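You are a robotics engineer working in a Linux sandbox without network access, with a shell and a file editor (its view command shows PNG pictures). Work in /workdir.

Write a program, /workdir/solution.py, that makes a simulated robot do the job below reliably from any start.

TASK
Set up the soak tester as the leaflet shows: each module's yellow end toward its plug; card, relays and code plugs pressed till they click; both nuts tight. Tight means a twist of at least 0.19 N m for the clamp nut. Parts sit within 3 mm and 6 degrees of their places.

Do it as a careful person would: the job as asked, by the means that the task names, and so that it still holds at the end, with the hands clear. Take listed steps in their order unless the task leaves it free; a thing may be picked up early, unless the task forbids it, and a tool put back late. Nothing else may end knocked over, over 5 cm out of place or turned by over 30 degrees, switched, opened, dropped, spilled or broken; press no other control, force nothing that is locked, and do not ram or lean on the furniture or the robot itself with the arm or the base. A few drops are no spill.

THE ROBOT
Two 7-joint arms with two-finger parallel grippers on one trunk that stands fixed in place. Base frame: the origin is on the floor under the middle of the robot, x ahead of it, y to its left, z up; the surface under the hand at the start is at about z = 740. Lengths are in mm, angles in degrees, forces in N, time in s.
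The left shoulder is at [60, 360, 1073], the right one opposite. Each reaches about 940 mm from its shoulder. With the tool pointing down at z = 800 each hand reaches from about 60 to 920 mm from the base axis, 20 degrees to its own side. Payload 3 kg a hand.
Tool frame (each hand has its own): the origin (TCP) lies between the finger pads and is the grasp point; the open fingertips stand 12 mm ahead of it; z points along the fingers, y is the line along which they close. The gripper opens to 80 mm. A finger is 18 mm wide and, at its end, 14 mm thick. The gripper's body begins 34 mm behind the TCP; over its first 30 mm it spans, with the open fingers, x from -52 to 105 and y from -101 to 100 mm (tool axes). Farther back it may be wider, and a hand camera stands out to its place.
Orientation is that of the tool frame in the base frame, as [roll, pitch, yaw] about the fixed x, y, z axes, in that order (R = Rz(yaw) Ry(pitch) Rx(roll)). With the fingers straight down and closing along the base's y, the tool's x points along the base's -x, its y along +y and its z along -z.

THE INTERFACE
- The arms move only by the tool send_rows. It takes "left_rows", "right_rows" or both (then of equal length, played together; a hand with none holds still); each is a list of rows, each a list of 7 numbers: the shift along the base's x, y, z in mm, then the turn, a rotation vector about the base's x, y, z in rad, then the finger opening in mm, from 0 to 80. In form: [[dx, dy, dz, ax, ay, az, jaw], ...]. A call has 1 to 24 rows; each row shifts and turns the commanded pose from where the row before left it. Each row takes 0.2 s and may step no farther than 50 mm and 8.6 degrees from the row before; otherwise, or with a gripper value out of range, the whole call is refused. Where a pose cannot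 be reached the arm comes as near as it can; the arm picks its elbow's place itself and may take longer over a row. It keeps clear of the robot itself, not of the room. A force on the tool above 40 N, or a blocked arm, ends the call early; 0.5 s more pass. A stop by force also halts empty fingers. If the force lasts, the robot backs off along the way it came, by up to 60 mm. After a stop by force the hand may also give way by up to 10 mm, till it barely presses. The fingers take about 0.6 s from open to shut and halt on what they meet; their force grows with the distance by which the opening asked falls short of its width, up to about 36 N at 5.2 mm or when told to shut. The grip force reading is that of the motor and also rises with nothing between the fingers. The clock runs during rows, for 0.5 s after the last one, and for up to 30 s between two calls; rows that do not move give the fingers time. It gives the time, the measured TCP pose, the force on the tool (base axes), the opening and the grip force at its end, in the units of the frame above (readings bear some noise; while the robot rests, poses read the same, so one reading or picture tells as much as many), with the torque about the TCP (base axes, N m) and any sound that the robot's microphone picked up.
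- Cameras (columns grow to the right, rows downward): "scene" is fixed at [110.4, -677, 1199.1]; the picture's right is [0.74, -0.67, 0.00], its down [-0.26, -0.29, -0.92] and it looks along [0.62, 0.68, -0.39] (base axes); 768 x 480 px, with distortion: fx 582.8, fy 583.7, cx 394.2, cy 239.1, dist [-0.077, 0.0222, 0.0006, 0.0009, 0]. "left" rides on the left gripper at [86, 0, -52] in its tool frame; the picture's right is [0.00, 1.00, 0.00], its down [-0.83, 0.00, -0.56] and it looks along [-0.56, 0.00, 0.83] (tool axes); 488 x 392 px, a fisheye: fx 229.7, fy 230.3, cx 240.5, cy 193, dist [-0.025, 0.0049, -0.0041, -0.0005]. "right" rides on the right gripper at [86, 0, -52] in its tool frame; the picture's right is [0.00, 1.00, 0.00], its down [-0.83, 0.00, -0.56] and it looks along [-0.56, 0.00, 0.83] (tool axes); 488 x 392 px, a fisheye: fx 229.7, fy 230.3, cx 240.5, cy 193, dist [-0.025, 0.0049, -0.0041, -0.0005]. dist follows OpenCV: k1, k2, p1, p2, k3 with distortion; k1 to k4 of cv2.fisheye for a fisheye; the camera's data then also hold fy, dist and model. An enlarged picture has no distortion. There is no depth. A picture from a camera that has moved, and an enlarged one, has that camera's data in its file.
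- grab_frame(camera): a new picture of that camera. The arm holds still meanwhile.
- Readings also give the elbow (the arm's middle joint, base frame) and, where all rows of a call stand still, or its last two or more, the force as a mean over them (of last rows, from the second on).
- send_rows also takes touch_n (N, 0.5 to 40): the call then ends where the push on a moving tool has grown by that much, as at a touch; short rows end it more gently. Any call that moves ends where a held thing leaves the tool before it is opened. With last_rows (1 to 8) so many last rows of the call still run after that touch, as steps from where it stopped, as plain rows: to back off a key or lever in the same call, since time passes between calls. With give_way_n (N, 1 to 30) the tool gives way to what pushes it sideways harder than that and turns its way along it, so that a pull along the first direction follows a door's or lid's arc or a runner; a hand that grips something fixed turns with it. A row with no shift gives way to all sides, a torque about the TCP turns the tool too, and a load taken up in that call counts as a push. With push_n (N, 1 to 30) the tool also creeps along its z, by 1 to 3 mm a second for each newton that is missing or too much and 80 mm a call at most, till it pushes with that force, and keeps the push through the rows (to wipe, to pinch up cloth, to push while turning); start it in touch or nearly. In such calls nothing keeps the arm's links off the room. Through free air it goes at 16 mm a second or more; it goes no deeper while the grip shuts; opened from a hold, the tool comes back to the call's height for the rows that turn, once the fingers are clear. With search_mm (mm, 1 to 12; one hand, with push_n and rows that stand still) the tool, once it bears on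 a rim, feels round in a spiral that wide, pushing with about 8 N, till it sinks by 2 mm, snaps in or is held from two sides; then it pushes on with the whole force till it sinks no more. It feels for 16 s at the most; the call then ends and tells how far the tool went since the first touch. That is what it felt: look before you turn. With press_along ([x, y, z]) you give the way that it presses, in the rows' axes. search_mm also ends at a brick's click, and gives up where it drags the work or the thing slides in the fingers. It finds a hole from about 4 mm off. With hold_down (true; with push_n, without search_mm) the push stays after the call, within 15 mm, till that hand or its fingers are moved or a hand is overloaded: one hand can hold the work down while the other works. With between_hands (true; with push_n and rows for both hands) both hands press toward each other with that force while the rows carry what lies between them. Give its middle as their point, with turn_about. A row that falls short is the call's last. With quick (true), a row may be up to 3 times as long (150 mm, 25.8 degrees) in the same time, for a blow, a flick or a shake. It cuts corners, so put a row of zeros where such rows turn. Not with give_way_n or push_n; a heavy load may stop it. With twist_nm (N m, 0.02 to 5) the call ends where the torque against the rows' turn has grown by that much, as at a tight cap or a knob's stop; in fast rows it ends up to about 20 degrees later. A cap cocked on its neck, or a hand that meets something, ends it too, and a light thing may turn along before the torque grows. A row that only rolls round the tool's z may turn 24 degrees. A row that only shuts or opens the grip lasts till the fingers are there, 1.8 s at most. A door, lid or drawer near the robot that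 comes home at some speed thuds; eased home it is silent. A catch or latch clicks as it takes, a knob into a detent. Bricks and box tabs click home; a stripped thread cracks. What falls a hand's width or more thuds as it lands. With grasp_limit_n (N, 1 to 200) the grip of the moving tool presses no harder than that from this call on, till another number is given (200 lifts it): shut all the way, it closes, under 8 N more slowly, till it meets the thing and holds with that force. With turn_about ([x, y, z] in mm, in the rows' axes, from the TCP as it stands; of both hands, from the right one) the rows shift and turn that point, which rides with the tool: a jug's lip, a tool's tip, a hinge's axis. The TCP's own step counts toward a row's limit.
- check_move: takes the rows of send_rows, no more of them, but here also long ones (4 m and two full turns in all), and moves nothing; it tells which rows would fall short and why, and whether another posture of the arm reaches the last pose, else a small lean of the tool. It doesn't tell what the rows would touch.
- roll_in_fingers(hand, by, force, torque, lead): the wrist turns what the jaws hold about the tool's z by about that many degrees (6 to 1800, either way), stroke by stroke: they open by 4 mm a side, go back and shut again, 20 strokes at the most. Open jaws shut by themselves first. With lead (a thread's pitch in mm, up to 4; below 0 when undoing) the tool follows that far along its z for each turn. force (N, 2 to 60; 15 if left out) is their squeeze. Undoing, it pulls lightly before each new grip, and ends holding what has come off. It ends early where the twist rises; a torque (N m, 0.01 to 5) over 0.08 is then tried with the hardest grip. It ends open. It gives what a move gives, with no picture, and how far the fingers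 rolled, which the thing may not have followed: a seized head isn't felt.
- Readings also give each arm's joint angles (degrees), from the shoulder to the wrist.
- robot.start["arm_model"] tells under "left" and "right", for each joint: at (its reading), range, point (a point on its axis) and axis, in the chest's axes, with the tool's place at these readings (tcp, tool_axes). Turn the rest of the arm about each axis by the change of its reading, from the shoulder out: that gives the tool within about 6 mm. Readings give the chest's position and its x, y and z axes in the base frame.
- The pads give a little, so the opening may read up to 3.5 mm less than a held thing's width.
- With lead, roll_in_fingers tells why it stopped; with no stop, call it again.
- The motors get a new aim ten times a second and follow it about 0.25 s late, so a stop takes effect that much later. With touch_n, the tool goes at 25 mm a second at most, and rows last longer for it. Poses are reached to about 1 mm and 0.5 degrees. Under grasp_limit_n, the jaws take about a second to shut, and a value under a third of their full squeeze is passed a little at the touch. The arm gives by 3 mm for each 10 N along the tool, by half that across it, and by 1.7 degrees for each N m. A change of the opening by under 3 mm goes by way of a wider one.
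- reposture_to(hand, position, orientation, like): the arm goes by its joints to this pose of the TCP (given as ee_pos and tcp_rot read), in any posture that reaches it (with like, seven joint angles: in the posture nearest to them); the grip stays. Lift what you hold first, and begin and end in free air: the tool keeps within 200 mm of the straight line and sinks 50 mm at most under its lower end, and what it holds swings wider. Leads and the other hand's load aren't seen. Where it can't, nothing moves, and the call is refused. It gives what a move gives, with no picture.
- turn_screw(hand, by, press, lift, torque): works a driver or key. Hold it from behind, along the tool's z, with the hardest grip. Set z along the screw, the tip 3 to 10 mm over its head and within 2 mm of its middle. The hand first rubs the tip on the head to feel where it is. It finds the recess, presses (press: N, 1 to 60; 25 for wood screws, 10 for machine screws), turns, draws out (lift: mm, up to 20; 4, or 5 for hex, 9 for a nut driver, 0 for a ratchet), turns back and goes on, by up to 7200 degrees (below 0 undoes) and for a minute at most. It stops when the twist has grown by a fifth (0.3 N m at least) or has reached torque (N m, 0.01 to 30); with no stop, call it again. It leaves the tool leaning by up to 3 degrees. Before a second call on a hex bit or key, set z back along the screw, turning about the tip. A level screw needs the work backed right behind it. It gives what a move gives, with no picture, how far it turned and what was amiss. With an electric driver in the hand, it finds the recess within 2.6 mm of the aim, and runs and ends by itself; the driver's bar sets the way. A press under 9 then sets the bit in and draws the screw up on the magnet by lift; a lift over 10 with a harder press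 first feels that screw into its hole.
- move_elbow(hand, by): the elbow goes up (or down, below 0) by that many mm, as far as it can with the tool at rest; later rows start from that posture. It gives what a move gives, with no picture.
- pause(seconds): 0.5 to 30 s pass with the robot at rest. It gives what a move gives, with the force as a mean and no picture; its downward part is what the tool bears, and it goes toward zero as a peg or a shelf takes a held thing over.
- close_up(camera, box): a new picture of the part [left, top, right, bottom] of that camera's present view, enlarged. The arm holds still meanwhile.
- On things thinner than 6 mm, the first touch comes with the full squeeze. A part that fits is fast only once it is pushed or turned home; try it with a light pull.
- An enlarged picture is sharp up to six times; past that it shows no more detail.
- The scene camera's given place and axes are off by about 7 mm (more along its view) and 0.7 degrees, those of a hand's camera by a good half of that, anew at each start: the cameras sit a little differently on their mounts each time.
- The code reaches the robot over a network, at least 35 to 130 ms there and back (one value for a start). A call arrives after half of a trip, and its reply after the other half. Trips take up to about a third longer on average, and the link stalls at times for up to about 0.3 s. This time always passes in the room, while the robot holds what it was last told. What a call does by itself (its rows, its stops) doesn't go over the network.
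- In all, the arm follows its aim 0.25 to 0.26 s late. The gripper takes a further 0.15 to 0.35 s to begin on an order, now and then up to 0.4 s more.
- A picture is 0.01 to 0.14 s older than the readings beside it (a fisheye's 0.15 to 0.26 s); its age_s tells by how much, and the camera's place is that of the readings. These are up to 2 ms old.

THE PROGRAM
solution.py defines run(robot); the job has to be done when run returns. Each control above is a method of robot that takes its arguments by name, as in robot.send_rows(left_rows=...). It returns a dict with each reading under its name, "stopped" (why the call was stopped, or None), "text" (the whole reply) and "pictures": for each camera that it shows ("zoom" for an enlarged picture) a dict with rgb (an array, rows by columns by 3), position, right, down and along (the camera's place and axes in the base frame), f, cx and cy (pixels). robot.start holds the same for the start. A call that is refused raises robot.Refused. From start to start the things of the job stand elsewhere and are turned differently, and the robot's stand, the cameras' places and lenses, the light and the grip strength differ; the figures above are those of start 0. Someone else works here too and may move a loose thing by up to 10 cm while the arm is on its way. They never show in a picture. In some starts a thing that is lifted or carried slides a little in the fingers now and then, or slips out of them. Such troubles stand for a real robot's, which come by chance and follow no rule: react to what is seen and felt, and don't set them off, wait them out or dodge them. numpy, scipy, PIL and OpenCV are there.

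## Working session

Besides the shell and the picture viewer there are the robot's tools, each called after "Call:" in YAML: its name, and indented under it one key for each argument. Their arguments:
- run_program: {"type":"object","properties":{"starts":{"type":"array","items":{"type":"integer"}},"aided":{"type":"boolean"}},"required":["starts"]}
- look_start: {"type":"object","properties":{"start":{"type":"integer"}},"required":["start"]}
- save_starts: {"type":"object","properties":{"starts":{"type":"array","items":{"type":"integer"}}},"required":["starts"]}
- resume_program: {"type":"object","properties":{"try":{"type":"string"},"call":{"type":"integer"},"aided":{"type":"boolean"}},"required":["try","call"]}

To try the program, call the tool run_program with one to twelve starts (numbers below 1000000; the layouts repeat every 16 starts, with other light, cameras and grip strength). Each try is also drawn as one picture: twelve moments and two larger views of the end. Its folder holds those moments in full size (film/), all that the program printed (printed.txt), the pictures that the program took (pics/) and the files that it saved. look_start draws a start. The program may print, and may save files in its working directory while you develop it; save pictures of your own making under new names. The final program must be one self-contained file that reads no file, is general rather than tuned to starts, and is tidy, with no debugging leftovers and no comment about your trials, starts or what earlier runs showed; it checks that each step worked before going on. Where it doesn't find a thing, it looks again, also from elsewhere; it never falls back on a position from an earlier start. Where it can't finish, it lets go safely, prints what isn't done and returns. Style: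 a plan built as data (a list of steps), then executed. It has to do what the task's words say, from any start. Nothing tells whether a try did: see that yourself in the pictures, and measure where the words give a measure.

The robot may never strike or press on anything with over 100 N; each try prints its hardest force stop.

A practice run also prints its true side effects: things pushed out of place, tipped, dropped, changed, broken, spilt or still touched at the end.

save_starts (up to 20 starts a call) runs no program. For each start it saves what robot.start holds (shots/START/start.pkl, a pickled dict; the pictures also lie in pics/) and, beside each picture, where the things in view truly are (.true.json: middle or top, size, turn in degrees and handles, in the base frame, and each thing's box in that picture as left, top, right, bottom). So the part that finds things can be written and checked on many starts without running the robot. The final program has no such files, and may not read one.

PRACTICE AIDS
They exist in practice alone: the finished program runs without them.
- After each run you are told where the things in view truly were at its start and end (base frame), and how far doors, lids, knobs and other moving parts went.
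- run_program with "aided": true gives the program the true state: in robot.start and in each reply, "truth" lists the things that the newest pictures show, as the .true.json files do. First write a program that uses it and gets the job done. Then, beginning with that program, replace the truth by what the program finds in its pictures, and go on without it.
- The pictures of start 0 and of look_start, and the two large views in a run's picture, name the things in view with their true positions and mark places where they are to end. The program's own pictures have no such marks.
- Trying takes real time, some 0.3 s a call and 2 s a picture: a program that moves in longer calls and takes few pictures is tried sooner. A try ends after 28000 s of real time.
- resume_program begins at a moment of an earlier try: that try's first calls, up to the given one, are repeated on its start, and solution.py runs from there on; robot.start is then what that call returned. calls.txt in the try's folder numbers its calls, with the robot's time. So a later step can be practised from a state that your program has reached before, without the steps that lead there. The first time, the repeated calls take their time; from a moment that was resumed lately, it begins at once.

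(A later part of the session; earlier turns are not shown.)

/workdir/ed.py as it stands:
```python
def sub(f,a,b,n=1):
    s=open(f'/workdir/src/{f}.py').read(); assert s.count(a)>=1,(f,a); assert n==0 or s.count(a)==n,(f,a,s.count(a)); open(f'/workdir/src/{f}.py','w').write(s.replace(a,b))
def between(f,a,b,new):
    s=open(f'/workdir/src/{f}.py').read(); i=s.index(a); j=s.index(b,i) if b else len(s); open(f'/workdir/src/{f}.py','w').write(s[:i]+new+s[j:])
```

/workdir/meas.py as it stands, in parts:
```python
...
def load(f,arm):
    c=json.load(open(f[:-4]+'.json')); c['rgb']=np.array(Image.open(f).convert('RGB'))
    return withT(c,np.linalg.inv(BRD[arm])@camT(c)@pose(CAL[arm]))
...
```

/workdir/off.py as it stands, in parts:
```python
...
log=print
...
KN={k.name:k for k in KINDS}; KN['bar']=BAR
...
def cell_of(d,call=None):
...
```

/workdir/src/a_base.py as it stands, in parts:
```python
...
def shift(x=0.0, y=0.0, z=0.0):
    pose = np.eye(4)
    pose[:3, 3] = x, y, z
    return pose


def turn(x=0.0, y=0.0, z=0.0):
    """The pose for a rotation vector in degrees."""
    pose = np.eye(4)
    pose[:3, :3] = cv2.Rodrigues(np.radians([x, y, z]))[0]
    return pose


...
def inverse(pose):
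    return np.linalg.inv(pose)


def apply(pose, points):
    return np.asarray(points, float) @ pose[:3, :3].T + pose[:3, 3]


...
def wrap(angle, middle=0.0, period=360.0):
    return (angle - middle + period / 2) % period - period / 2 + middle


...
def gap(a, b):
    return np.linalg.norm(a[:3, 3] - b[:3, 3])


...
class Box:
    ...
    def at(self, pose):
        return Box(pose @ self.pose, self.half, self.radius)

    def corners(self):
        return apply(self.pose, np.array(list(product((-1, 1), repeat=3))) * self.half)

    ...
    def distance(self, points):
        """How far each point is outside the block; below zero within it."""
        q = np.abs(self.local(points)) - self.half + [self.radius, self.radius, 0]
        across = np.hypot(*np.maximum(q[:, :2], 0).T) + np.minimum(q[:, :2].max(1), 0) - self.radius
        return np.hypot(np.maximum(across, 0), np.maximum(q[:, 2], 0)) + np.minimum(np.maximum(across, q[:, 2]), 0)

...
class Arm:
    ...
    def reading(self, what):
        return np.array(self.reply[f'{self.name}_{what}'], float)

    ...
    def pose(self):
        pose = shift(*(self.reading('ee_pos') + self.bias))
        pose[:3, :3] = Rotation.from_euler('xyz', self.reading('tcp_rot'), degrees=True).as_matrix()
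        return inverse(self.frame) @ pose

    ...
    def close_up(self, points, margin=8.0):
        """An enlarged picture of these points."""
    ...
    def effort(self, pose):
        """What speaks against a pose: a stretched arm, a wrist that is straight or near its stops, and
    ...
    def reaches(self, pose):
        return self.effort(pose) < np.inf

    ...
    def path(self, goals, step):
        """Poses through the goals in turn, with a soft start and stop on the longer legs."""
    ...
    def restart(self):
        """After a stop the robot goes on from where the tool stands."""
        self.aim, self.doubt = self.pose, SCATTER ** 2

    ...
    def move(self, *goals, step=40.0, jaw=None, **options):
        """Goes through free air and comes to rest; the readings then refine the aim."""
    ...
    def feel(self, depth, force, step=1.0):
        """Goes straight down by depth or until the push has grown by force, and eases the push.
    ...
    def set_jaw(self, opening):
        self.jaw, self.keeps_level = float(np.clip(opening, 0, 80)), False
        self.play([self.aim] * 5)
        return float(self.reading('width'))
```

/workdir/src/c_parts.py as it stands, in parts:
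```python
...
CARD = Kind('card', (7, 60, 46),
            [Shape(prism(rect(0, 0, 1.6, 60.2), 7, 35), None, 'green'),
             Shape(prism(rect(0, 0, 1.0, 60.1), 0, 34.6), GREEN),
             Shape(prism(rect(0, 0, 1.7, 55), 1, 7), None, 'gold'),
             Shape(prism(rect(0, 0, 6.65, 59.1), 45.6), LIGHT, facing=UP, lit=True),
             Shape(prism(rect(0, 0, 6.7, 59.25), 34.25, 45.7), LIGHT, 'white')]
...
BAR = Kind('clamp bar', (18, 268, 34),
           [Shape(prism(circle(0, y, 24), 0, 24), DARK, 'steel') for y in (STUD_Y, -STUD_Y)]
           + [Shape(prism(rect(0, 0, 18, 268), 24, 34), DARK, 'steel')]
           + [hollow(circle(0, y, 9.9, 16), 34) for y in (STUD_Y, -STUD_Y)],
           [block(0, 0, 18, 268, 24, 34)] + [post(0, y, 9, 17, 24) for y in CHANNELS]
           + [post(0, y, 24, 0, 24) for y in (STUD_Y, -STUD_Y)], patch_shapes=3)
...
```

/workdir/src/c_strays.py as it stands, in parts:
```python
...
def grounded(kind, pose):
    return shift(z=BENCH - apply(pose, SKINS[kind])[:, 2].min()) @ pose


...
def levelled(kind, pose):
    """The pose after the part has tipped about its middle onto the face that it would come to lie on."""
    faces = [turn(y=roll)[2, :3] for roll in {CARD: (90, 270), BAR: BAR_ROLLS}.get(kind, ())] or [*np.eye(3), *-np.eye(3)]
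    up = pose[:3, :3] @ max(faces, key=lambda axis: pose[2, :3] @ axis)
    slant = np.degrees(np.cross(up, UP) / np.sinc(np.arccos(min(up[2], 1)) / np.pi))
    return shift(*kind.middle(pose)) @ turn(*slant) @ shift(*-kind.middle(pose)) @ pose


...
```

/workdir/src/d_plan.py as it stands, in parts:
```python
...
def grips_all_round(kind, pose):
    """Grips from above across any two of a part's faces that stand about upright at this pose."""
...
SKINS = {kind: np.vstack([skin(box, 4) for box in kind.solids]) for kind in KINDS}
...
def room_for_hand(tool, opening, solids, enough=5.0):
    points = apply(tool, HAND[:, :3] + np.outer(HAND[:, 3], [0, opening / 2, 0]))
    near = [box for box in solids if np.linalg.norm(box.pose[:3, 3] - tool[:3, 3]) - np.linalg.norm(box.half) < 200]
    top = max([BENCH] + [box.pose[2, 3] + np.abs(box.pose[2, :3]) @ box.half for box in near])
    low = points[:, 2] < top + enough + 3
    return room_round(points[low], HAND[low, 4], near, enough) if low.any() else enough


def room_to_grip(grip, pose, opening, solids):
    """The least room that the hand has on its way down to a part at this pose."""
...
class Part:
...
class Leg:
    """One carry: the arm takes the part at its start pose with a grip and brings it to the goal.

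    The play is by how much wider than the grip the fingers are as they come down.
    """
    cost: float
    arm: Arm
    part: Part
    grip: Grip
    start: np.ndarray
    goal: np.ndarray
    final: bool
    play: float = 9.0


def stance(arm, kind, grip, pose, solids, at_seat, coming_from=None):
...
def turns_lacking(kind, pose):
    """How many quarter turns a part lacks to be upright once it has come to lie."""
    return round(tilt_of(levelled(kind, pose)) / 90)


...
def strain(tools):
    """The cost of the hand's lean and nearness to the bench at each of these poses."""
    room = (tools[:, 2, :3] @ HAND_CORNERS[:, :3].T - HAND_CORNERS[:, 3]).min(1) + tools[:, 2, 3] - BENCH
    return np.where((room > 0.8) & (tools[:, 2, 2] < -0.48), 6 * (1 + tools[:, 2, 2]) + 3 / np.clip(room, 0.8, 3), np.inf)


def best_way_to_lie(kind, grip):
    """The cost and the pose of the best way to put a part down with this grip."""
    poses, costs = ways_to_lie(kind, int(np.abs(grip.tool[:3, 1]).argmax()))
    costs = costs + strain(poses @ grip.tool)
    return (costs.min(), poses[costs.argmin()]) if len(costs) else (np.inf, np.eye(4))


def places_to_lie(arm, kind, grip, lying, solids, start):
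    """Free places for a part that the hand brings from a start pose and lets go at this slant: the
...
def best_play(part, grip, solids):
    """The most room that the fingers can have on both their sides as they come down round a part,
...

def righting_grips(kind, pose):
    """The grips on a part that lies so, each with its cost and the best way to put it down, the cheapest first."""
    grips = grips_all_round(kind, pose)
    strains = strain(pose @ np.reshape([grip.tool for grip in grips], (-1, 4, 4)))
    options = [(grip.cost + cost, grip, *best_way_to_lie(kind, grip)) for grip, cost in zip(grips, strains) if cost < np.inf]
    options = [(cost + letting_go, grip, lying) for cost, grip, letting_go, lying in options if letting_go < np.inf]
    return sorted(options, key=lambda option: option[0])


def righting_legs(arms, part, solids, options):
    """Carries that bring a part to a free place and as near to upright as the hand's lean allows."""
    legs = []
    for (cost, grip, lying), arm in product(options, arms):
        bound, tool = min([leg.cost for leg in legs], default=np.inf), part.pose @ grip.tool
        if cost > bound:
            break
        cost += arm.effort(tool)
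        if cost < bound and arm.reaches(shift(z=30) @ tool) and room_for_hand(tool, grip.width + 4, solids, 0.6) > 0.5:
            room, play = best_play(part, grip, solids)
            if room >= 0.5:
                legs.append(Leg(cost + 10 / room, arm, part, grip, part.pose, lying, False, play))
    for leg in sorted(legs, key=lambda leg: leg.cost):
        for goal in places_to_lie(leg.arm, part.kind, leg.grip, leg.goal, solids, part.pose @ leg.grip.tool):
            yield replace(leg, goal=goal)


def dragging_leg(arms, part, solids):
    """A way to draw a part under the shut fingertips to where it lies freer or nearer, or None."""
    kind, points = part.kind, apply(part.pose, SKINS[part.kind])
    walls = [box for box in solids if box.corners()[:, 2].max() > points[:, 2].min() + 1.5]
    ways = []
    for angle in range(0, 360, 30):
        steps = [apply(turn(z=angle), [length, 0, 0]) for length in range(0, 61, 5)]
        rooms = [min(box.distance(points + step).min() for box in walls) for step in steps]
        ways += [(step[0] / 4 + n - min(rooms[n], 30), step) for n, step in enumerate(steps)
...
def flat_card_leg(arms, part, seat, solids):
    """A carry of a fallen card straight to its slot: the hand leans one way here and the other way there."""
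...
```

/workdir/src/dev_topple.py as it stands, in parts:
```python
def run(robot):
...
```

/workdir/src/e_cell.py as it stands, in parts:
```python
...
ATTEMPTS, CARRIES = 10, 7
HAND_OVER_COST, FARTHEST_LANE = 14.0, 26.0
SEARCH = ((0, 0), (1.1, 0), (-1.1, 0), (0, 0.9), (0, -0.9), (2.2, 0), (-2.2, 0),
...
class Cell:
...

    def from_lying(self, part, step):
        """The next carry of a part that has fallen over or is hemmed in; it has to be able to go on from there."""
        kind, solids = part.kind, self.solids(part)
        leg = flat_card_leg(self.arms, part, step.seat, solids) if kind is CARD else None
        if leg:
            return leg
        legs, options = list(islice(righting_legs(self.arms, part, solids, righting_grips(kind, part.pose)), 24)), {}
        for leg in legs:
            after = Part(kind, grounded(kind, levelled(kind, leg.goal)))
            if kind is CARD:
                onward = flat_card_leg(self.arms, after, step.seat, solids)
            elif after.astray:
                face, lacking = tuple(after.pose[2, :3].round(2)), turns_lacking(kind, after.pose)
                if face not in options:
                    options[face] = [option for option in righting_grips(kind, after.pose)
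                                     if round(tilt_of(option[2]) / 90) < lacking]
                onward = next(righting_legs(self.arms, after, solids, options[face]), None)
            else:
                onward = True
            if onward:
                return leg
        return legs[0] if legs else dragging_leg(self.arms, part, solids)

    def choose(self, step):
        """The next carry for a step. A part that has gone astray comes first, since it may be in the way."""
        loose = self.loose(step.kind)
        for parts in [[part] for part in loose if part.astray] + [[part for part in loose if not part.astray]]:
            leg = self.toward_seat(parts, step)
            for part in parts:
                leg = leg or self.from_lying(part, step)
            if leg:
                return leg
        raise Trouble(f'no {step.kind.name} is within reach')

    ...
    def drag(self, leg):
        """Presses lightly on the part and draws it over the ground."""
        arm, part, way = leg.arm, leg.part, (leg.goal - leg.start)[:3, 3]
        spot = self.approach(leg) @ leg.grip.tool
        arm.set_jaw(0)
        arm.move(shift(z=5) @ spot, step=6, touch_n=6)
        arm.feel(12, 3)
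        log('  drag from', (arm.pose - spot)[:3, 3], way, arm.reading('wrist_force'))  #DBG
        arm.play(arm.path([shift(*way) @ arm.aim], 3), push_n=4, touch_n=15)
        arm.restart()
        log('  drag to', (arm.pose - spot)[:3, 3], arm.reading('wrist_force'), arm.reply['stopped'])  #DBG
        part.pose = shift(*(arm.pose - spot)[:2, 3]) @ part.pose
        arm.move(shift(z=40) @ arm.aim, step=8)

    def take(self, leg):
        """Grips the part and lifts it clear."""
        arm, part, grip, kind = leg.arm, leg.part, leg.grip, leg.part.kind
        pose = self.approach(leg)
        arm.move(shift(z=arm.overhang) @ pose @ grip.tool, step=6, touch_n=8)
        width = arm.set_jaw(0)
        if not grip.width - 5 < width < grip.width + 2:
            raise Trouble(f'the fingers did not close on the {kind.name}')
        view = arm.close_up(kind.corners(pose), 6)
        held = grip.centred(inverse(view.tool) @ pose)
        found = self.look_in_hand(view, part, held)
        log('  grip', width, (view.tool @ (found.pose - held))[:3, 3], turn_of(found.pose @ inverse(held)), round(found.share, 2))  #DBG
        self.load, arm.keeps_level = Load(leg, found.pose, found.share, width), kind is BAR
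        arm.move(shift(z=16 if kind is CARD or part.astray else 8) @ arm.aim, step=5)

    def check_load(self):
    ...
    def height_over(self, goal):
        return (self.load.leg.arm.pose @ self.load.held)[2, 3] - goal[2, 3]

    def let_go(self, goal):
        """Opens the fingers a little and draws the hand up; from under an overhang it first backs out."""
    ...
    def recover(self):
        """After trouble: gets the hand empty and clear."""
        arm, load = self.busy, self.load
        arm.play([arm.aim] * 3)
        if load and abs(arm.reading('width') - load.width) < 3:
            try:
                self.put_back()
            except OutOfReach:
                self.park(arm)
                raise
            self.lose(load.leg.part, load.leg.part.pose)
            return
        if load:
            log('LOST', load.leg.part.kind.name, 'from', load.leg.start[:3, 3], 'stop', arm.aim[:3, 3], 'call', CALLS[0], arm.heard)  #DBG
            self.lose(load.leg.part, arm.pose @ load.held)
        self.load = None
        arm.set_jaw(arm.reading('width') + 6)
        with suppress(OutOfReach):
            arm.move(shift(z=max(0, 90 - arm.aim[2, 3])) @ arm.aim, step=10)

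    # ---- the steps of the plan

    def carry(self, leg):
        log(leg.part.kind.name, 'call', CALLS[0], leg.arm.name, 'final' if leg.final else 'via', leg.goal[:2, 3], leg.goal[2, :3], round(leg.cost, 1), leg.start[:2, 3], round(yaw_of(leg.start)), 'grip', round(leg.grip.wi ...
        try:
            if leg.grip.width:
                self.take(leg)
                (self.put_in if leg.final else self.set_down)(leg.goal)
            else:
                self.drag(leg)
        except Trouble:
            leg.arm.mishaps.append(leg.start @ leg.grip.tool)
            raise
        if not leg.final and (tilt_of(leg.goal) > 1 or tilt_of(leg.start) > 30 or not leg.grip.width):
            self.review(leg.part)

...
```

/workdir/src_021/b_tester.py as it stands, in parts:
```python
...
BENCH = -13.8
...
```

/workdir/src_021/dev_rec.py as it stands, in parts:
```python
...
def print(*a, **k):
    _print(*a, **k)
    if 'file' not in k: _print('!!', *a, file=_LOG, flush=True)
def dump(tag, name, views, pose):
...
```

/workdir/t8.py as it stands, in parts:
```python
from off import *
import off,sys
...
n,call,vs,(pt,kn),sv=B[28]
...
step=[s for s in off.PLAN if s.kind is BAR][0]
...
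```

View /tmp/a.png

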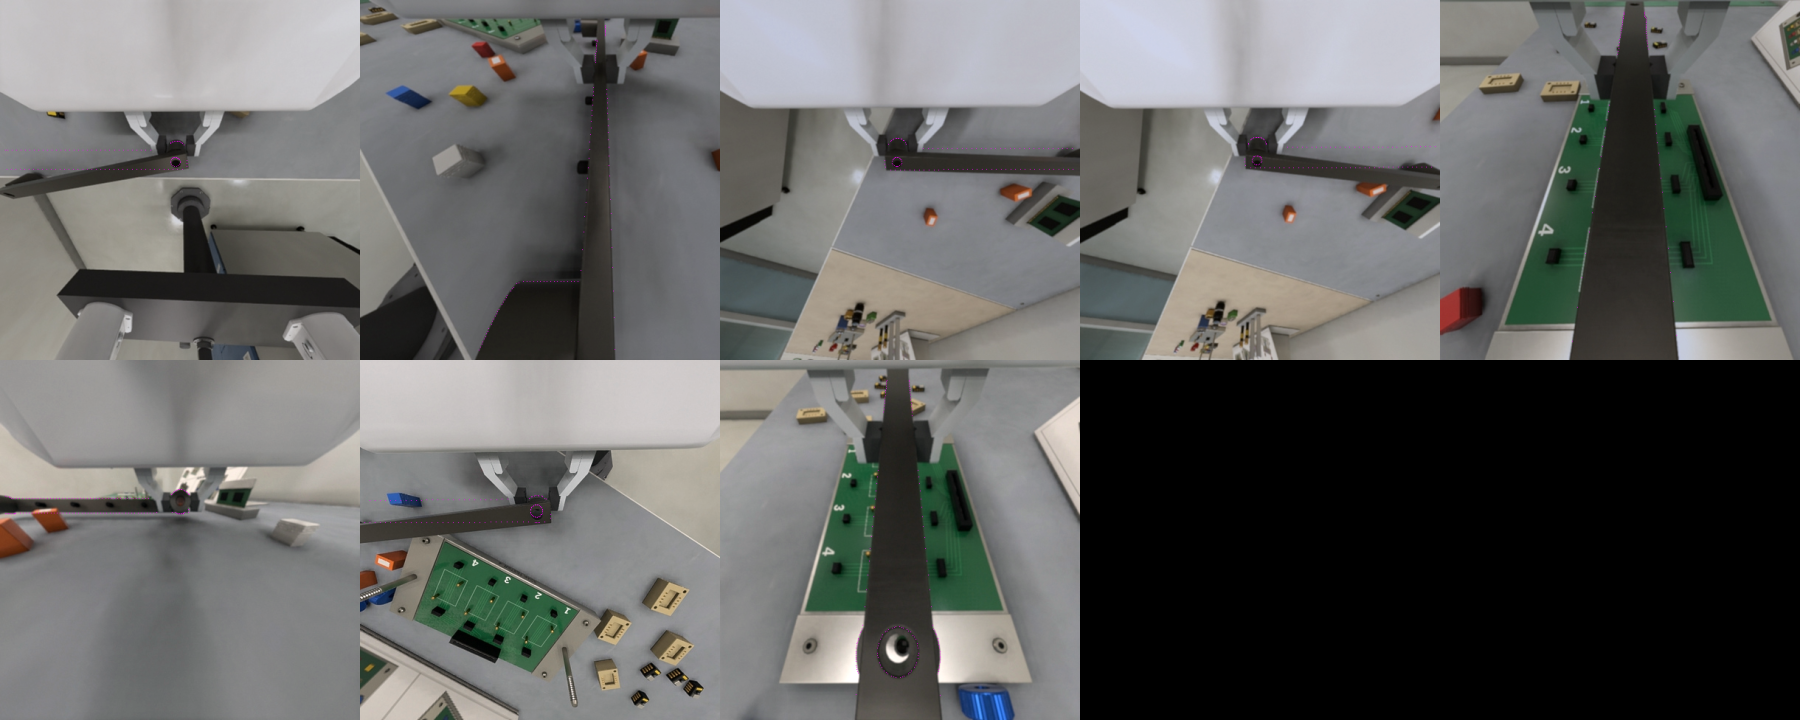

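```bash
cd /workdir && cat > /tmp/e1.py <<'EOF'
import sys; sys.path.insert(0,'/workdir')
from ed import *
sub('d_plan','''    The play is by how much wider than the grip the fingers are as they come down.
''','''    The play is by how much wider than the grip the fingers are as they come down. A part that is
    rolled over on the bench passes through the poses of the roll.
''')
sub('d_plan',"    play: float = 9.0\n","    play: float = 9.0\n    roll: tuple = ()\n")
between('d_plan',"def righting_legs(arms","def dragging_leg",'''def rolling(start, lying):
    """The bar's poses as it is rolled over on the bench, without sliding, till it has that slant."""
    angle = wrap(degrees(atan2(-lying[2, 0], lying[2, 2]) - atan2(-start[2, 0], start[2, 2])))
    poses, n = [start], int(abs(angle) / 6) + 1
    for _ in range(n):
        pivot = min(apply(poses[-1], [corner for box in BAR.solids[::5] for corner in box.corners()]), key=lambda p: p[2])
        poses.append(grounded(BAR, shift(*pivot) @ turn(*start[:3, 1] * angle / n) @ shift(*-pivot) @ poses[-1]))
    return poses


def rolling_cost(arm, grip, poses, solids):
    """What speaks against rolling the bar through these poses. Only so may it be held by a foot."""
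    cost = 2 * np.mean([arm.effort(pose @ grip.tool) for pose in poses])
    if len(poses) < 8 or cost == np.inf or gap(poses[0], grounded(BAR, poses[0])) > 3 or abs(poses[0][2, 1]) > 0.02:
        return np.inf
    points = np.vstack([apply(pose, SKINS[BAR][::3]) for pose in poses[2::3] + [levelled(BAR, poses[-1])]])
    free = (points[:, 0].min() > -230 and min(box.distance(points).min() for box in solids) > 6
            and all(room_for_hand(pose @ grip.tool, grip.width + 5, solids, 1) > 0.5 for pose in poses[::-3]))
    return cost if free else np.inf


def righting_legs(arms, part, solids, options):
    """Carries that bring a part to a free place and as near to upright as the hand's lean allows."""
    legs = []
    for (cost, grip, lying), arm in product(options, arms):
        bound, tool = min([leg.cost for leg in legs], default=np.inf), part.pose @ grip.tool
        if cost > bound:
            break
        cost, roll = cost + arm.effort(tool), ()
        if cost < bound and part.kind is BAR and abs(grip.tool[1, 1]) > 0.9:
            roll = rolling(part.pose, lying)
            cost, lying = cost + rolling_cost(arm, grip, roll, solids), roll[-1]
        if cost < bound and arm.reaches(shift(z=30) @ tool) and room_for_hand(tool, grip.width + 4, solids, 0.6) > 0.5:
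            room, play = best_play(part, grip, solids)
            if room >= 0.5:
                legs.append(Leg(cost + 10 / room, arm, part, grip, part.pose, lying, False, play, roll))
    for leg in sorted(legs, key=lambda leg: leg.cost):
        places = places_to_lie(leg.arm, part.kind, leg.grip, leg.goal, solids, part.pose @ leg.grip.tool)
        for rank, goal in enumerate([leg.goal] if leg.roll else places):
            yield replace(leg, goal=goal, cost=leg.cost + rank / 2)


''')
between('e_cell',"    def from_lying(self","    def choose(self",'''    def from_lying(self, part, step):
        """The next carry of a part that has fallen over or is hemmed in: the one from which it goes on best."""
        kind, solids, options = part.kind, self.solids(part), {}

        def cost_from_there(leg):
            after = Part(kind, grounded(kind, levelled(kind, leg.goal)))
            face = tuple(after.pose[2, :3].round(2))
            if kind is CARD:
                onward = flat_card_leg(self.arms, after, step.seat, solids)
            elif not after.astray:
                return leg.cost
            else:
                if face not in options:
                    options[face] = [option for option in righting_grips(kind, after.pose)
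                                     if turns_lacking(kind, option[2]) < turns_lacking(kind, after.pose)]
                onward = next(righting_legs(self.arms, after, solids, options[face]), None)
            return leg.cost + (onward.cost if onward else 100)

        leg = flat_card_leg(self.arms, part, step.seat, solids) if kind is CARD else None
        legs = [leg] if leg else list(islice(righting_legs(self.arms, part, solids, righting_grips(kind, part.pose)), 16))
        return min(legs, key=cost_from_there) if legs[1:] else legs[0] if legs else dragging_leg(self.arms, part, solids)

''')
sub('e_cell',"        arm.play(arm.path([shift(*way) @ arm.aim], 3), push_n=4, touch_n=15)\n","""        arm.play([arm.aim] * 6, push_n=DRAG_PUSH)
        arm.restart()
        log('  pushing', (arm.pose - spot)[:3, 3], arm.reading('wrist_force'))  #DBG
        arm.play(arm.path([shift(*way) @ arm.aim], 2.5), push_n=DRAG_PUSH)
""")
sub('e_cell',"HAND_OVER_COST, FARTHEST_LANE = 14.0, 26.0","HAND_OVER_COST, FARTHEST_LANE, DRAG_PUSH = 14.0, 26.0, 5.0")
sub('e_cell',"        arm.move(shift(z=16 if kind is CARD or part.astray else 8) @ arm.aim, step=5)\n","""        arm.move(shift(z=1 if leg.roll else 16 if kind is CARD or part.astray else 8) @ arm.aim, step=5)

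    def roll_over(self, poses):
        \"\"\"Rolls the load over on the bench, with its far end resting there.\"\"\"
        arm, part = self.load.leg.arm, self.load.leg.part
        poses = [part.pose @ inverse(poses[0]) @ pose for pose in poses]
        arm.move(*(shift(z=1.5 + arm.overhang) @ grounded(part.kind, pose) @ self.load.leg.grip.tool for pose in poses), step=3)
        arm.feel(4, 2, step=0.5)
        log('  rolled', round(self.height_over(poses[-1]), 2), arm.reading('joint angles').round(), arm.reading('wrist_force'), arm.reading('wrist_torque'), arm.reading('width'))  #DBG
        dump('hand', part.kind.name, [arm.close_up(part.kind.corners(poses[-1]))], poses[-1])  #DBG
        self.let_go(poses[-1])
        part.pose = grounded(part.kind, levelled(part.kind, poses[-1]))
""")
sub('e_cell','''            if leg.grip.width:
                self.take(leg)
                (self.put_in if leg.final else self.set_down)(leg.goal)
            else:
                self.drag(leg)
''','''            if not leg.grip.width:
                self.drag(leg)
            elif leg.roll:
                self.take(leg)
                self.roll_over(leg.roll)
            else:
                self.take(leg)
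                (self.put_in if leg.final else self.set_down)(leg.goal)
''')
sub('e_cell',"        if load and abs(arm.reading('width') - load.width) < 3:\n","        if load and not load.leg.roll and abs(arm.reading('width') - load.width) < 3:\n")
sub('e_cell',"""        arm.set_jaw(arm.reading('width') + 6)
        with suppress(OutOfReach):
""","""        arm.set_jaw(arm.reading('width') + 6)
        with suppress(OutOfReach):
            if load and load.leg.roll:
                arm.move(arm.aim @ shift(z=-30), step=3)
""")
EOF
python /tmp/e1.py; (OMP_NUM_THREADS=1 timeout 550 python t8.py 0 > /tmp/o0 2>&1 & OMP_NUM_THREADS=1 timeout 550 python t8.py 1 > /tmp/o1 2>&1; wait); cat /tmp/o0 /tmp/o1
```

```text
(-160, 0, 0, 106) l w0 c0 0>0 sw0 up106 [-215.    0.] | l w10 c84 15>0 sw-60 up90 [-90. 200.] | r w24 c30 30>53 sw-0 up22 [-103.  222.] | rF w18 c8 8>8 sw60 up0 [8. 0.] 176s
(-160, 0, 180, 106) l w10 c87 17>5 sw119 up90 [-90. 200.] | r w24 c30 30>53 sw-0 up22 [-103.  222.] | rF w18 c8 8>8 sw60 up0 [8. 0.] 70s
(135, 246, 0, 106) l w0 c14 30>30 sw0 up106 [135. 266.] | l w0 c13 30>30 sw0 up105 [113. 305.] | l w0 c8 30>30 sw0 up105 [ 53. 305.] | l w0 c0 0>0 sw0 up105 [ -7. 305.] | l w10 c85 18>10 sw59 up90 [-50. 280.] | l w24 c31 30>53 sw-0 up22 [-63. 258.] 79s
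(-130, 180, 180, 106) r w10 c87 16>0 sw90 up90 [ -90. -240.] | r w24 c33 30>53 sw0 up22 [ -90. -215.] | rF w18 c9 4>4 sw90 up0 [8. 0.] 65s
(-85, 0, 0, 106) l w0 c0 0>0 sw0 up106 [-145.    0.] | l w10 c90 15>0 sw-60 up90 [-90. 200.] | r w24 c30 30>53 sw-0 up22 [-103.  222.] | rF w18 c8 8>8 sw60 up0 [8. 0.] 142s
```

```bash
cd /workdir && cat > /tmp/e1.py <<'EOF'
import sys; sys.path.insert(0,'/workdir')
from ed import *
between('d_plan',"def rolling(start","def dragging_leg",'''@cache
def rolling(start, end):
    """The bar's poses as it is rolled over on the bench, without sliding, from one slant to another."""
    angle, corners = wrap(end - start), np.vstack([box.corners() for box in BAR.solids])
    poses, n = [grounded(BAR, turn(y=start))], int(abs(angle) / 6) + 1
    for _ in range(n):
        pivot = min(apply(poses[-1], corners), key=lambda corner: corner[2])
        poses.append(grounded(BAR, shift(*pivot) @ turn(y=angle / n) @ shift(*-pivot) @ poses[-1]))
    return inverse(poses[0]) @ poses


def slant_of(bar):
    return round(degrees(atan2(-bar[2, 0], bar[2, 2])))


def rolling_cost(arm, grip, poses, solids):
    """What speaks against rolling the bar through these poses. Only so may it be held by a foot."""
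    if len(poses) < 8 or abs(poses[0, 2, 1]) > 0.02 or not arm.reaches(poses[-1] @ grip.tool):
        return np.inf
    points = np.vstack([apply(pose, SKINS[BAR][::7]) for pose in [*poses[2::4], levelled(BAR, poses[-1])]])
    free = (points[:, 0].min() > -230 and points[:, 2].min() < BENCH + 3
            and all(box.distance(points).min() > 6 for box in solids)
            and all(room_for_hand(pose @ grip.tool, grip.width + 5, solids, 1) > 0.5 for pose in poses[::-4]))
    return 2 * np.mean([arm.effort(pose @ grip.tool) for pose in poses]) if free else np.inf


def righting_legs(arms, part, solids, options):
    """Carries that bring a part to a free place and as near to upright as the hand's lean allows."""
    legs = []
    for (cost, grip, lying), arm in product(options, arms):
        bound, tool = min([leg.cost for leg in legs], default=np.inf), part.pose @ grip.tool
        if cost > bound:
            break
        cost, roll = cost + arm.effort(tool), ()
        if cost < bound and part.kind is BAR and abs(grip.tool[1, 1]) > 0.9:
            roll = tuple(poses := part.pose @ rolling(slant_of(part.pose), slant_of(lying)))
            cost, lying = cost + rolling_cost(arm, grip, poses, solids), roll[-1]
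        if cost < bound and arm.reaches(shift(z=30) @ tool) and room_for_hand(tool, grip.width + 4, solids, 0.6) > 0.5:
            room, play = best_play(part, grip, solids)
            if room >= 0.5:
                legs.append(Leg(cost + 10 / room, arm, part, grip, part.pose, lying, False, play, roll))
    for leg in sorted(legs, key=lambda leg: leg.cost):
        places = places_to_lie(leg.arm, part.kind, leg.grip, leg.goal, solids, part.pose @ leg.grip.tool)
        for rank, goal in enumerate([leg.goal] if leg.roll else places):
            yield replace(leg, goal=goal, cost=leg.cost + rank / 2)


''')
between('d_plan',"def righting_grips(kind","@cache\ndef rolling",'''def righting_grips(kind, pose):
    """Grips on a part that lies so, the cheapest first, each with its cost and the best way to put it down.

    Of those that differ only by a small shift, a few with room round the part itself will do.
    """
    grips, own = grips_all_round(kind, pose), [box.at(pose) for box in kind.solids]
    strains = strain(pose @ np.reshape([grip.tool for grip in grips], (-1, 4, 4)))
    options = [(grip.cost + cost, grip, *best_way_to_lie(kind, grip)) for grip, cost in zip(grips, strains) if cost < np.inf]
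    chosen = {}
    for cost, grip, letting_go, lying in sorted(options, key=lambda option: option[0] + option[2]):
        like = (*grip.tool[:3, 1:3].round(2).ravel(), *grip.tool[:3, 3] // (3 if kind is not BAR else 6))
        if letting_go < np.inf and like not in chosen and room_to_grip(grip, pose, grip.width + 8, own) >= 0.5:
            chosen[like] = (cost + letting_go, grip, lying)
    return list(chosen.values())


''') if False else None
EOF
python /tmp/e1.py; cat > t9.py <<'EOF'
from off import *
import off,sys,cProfile,pstats
B=pickle.load(open('/tmp/bars.pkl','rb'))
n,call,vs,(pt,kn),sv=B[28]
cell=cell_of('021_start55'); fixed=[Part(KN[a],p,True) for a,p in kn]
step=[s for s in off.PLAN if s.kind is BAR][0]
x,y,yaw,roll=(-160,0,180,106)
part=Part(BAR,grounded(BAR,shift(x,y)@turn(z=yaw)@turn(y=roll)@inverse(BAR.box.pose))); cell.parts=fixed+[part]
cProfile.run('cell.choose(step)','/tmp/prof'); pstats.Stats('/tmp/prof').sort_stats('cumtime').print_stats(16)
import collections
for roll in (106,180):
    O=righting_grips(BAR,grounded(BAR,turn(y=roll)))
    print(roll,collections.Counter((o[1].width,round(abs(o[1].tool[1,1])),turns_lacking(BAR,o[2])) for o in O))
EOF
OMP_NUM_THREADS=1 python t9.py | cut -c1-200 | grep -v '^$'
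```

```text
Tue Dec 22 07:02:34 2026    /tmp/prof
         15473122 function calls (15287208 primitive calls) in 46.326 seconds
   Ordered by: cumulative time
   List reduced from 193 to 16 due to restriction <16>
   ncalls  tottime  percall  cumtime  percall filename:lineno(function)
        1    0.000    0.000   46.340   46.340 {built-in method builtins.exec}
        1    0.000    0.000   46.340   46.340 <string>:1(<module>)
        1    0.000    0.000   46.340   46.340 <string>:375(choose)
        1    0.016    0.016   46.340   46.340 <string>:353(from_lying)
272717/86803    0.106    0.000   39.455    0.000 {built-in method builtins.min}
       16    0.046    0.003   38.595    2.412 <string>:357(cost_from_there)
       41    0.139    0.003   26.422    0.644 <string>:360(righting_legs)
       16    0.000    0.000   22.289    1.393 {built-in method builtins.next}
     5067    0.083    0.000   16.019    0.003 <string>:349(rolling_cost)
     1907    0.024    0.000   14.222    0.007 {built-in method builtins.all}
    35369    1.413    0.000   13.370    0.000 <string>:131(levelled)
    33842    0.079    0.000   13.315    0.000 <string>:253(turns_lacking)
     5818    1.879    0.000   12.993    0.002 <string>:138(room_for_hand)
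    62241    5.266    0.000    9.646    0.000 <string>:111(distance)
    47904    0.077    0.000    8.728    0.000 <string>:355(<genexpr>)
   332525    7.940    0.000    7.940    0.000 {method 'reduce' of 'numpy.ufunc' objects}
106 Counter({(np.float64(24.0), 1, 1): 8090, (np.float64(24.0), 0, 1): 6484, (np.float64(10.0), 0, 1): 1557, (np.float64(24.0), 1, 0): 264})
180 Counter({(np.float64(24.0), 0, 2): 11564, (np.float64(24.0), 1, 1): 9448, (np.float64(24.0), 1, 2): 2332, (np.float64(18.0), 0, 2): 1528})
```

```bash
cd /workdir; ls; wc -l src/*; cat build.sh
```

```text
build.sh
bundle.py
cal0res.pkl
ed.py
keep
lg
lg.sh
lib0.py
meas.py
mk_strays.py
mont.py
off.py
pics
resume.py
runs
shots
solution.py
src
src_016
src_020
src_021
start0
t.py
t2.py
t3.py
t4.py
t5.py
t6.py
t7.py
t8.py
t9.py
vis0.py
   464 src/a_base.py
   176 src/b_tester.py
   273 src/c_parts.py
   178 src/c_strays.py
   426 src/d_plan.py
    70 src/dev_drop.py
    33 src/dev_fault.py
    22 src/dev_reach.py
    50 src/dev_rec.py
    16 src/dev_run.py
    20 src/dev_run1.py
    46 src/dev_topple.py
   721 src/e_cell.py
   187 src/e_exp.py
   387 src/old_a_base.py
   515 src/old_e_cell.py
  3584 total
#!/bin/bash
cd /workdir
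if [ "$1" = final ]; then cat src/a_base.py src/b_tester.py src/c_parts.py src/c_strays.py src/d_plan.py src/e_cell.py | grep -v '#DBG' > solution.py
else cat src/a_base.py src/dev_rec.py src/b_tester.py src/c_parts.py src/c_strays.py src/d_plan.py src/e_cell.py src/${MAIN:-dev_run}.py > solution.py; fi
sed -i "s/^SKIP = 0/SKIP = ${SKIP:-0}/" solution.py
python -m pyflakes solution.py 2>/dev/null; mkdir -p /tmp/chk; cd /tmp/chk; python -c "import sys; sys.path.insert(0,'/workdir'); sys.dont_write_bytecode=True; import solution"
```

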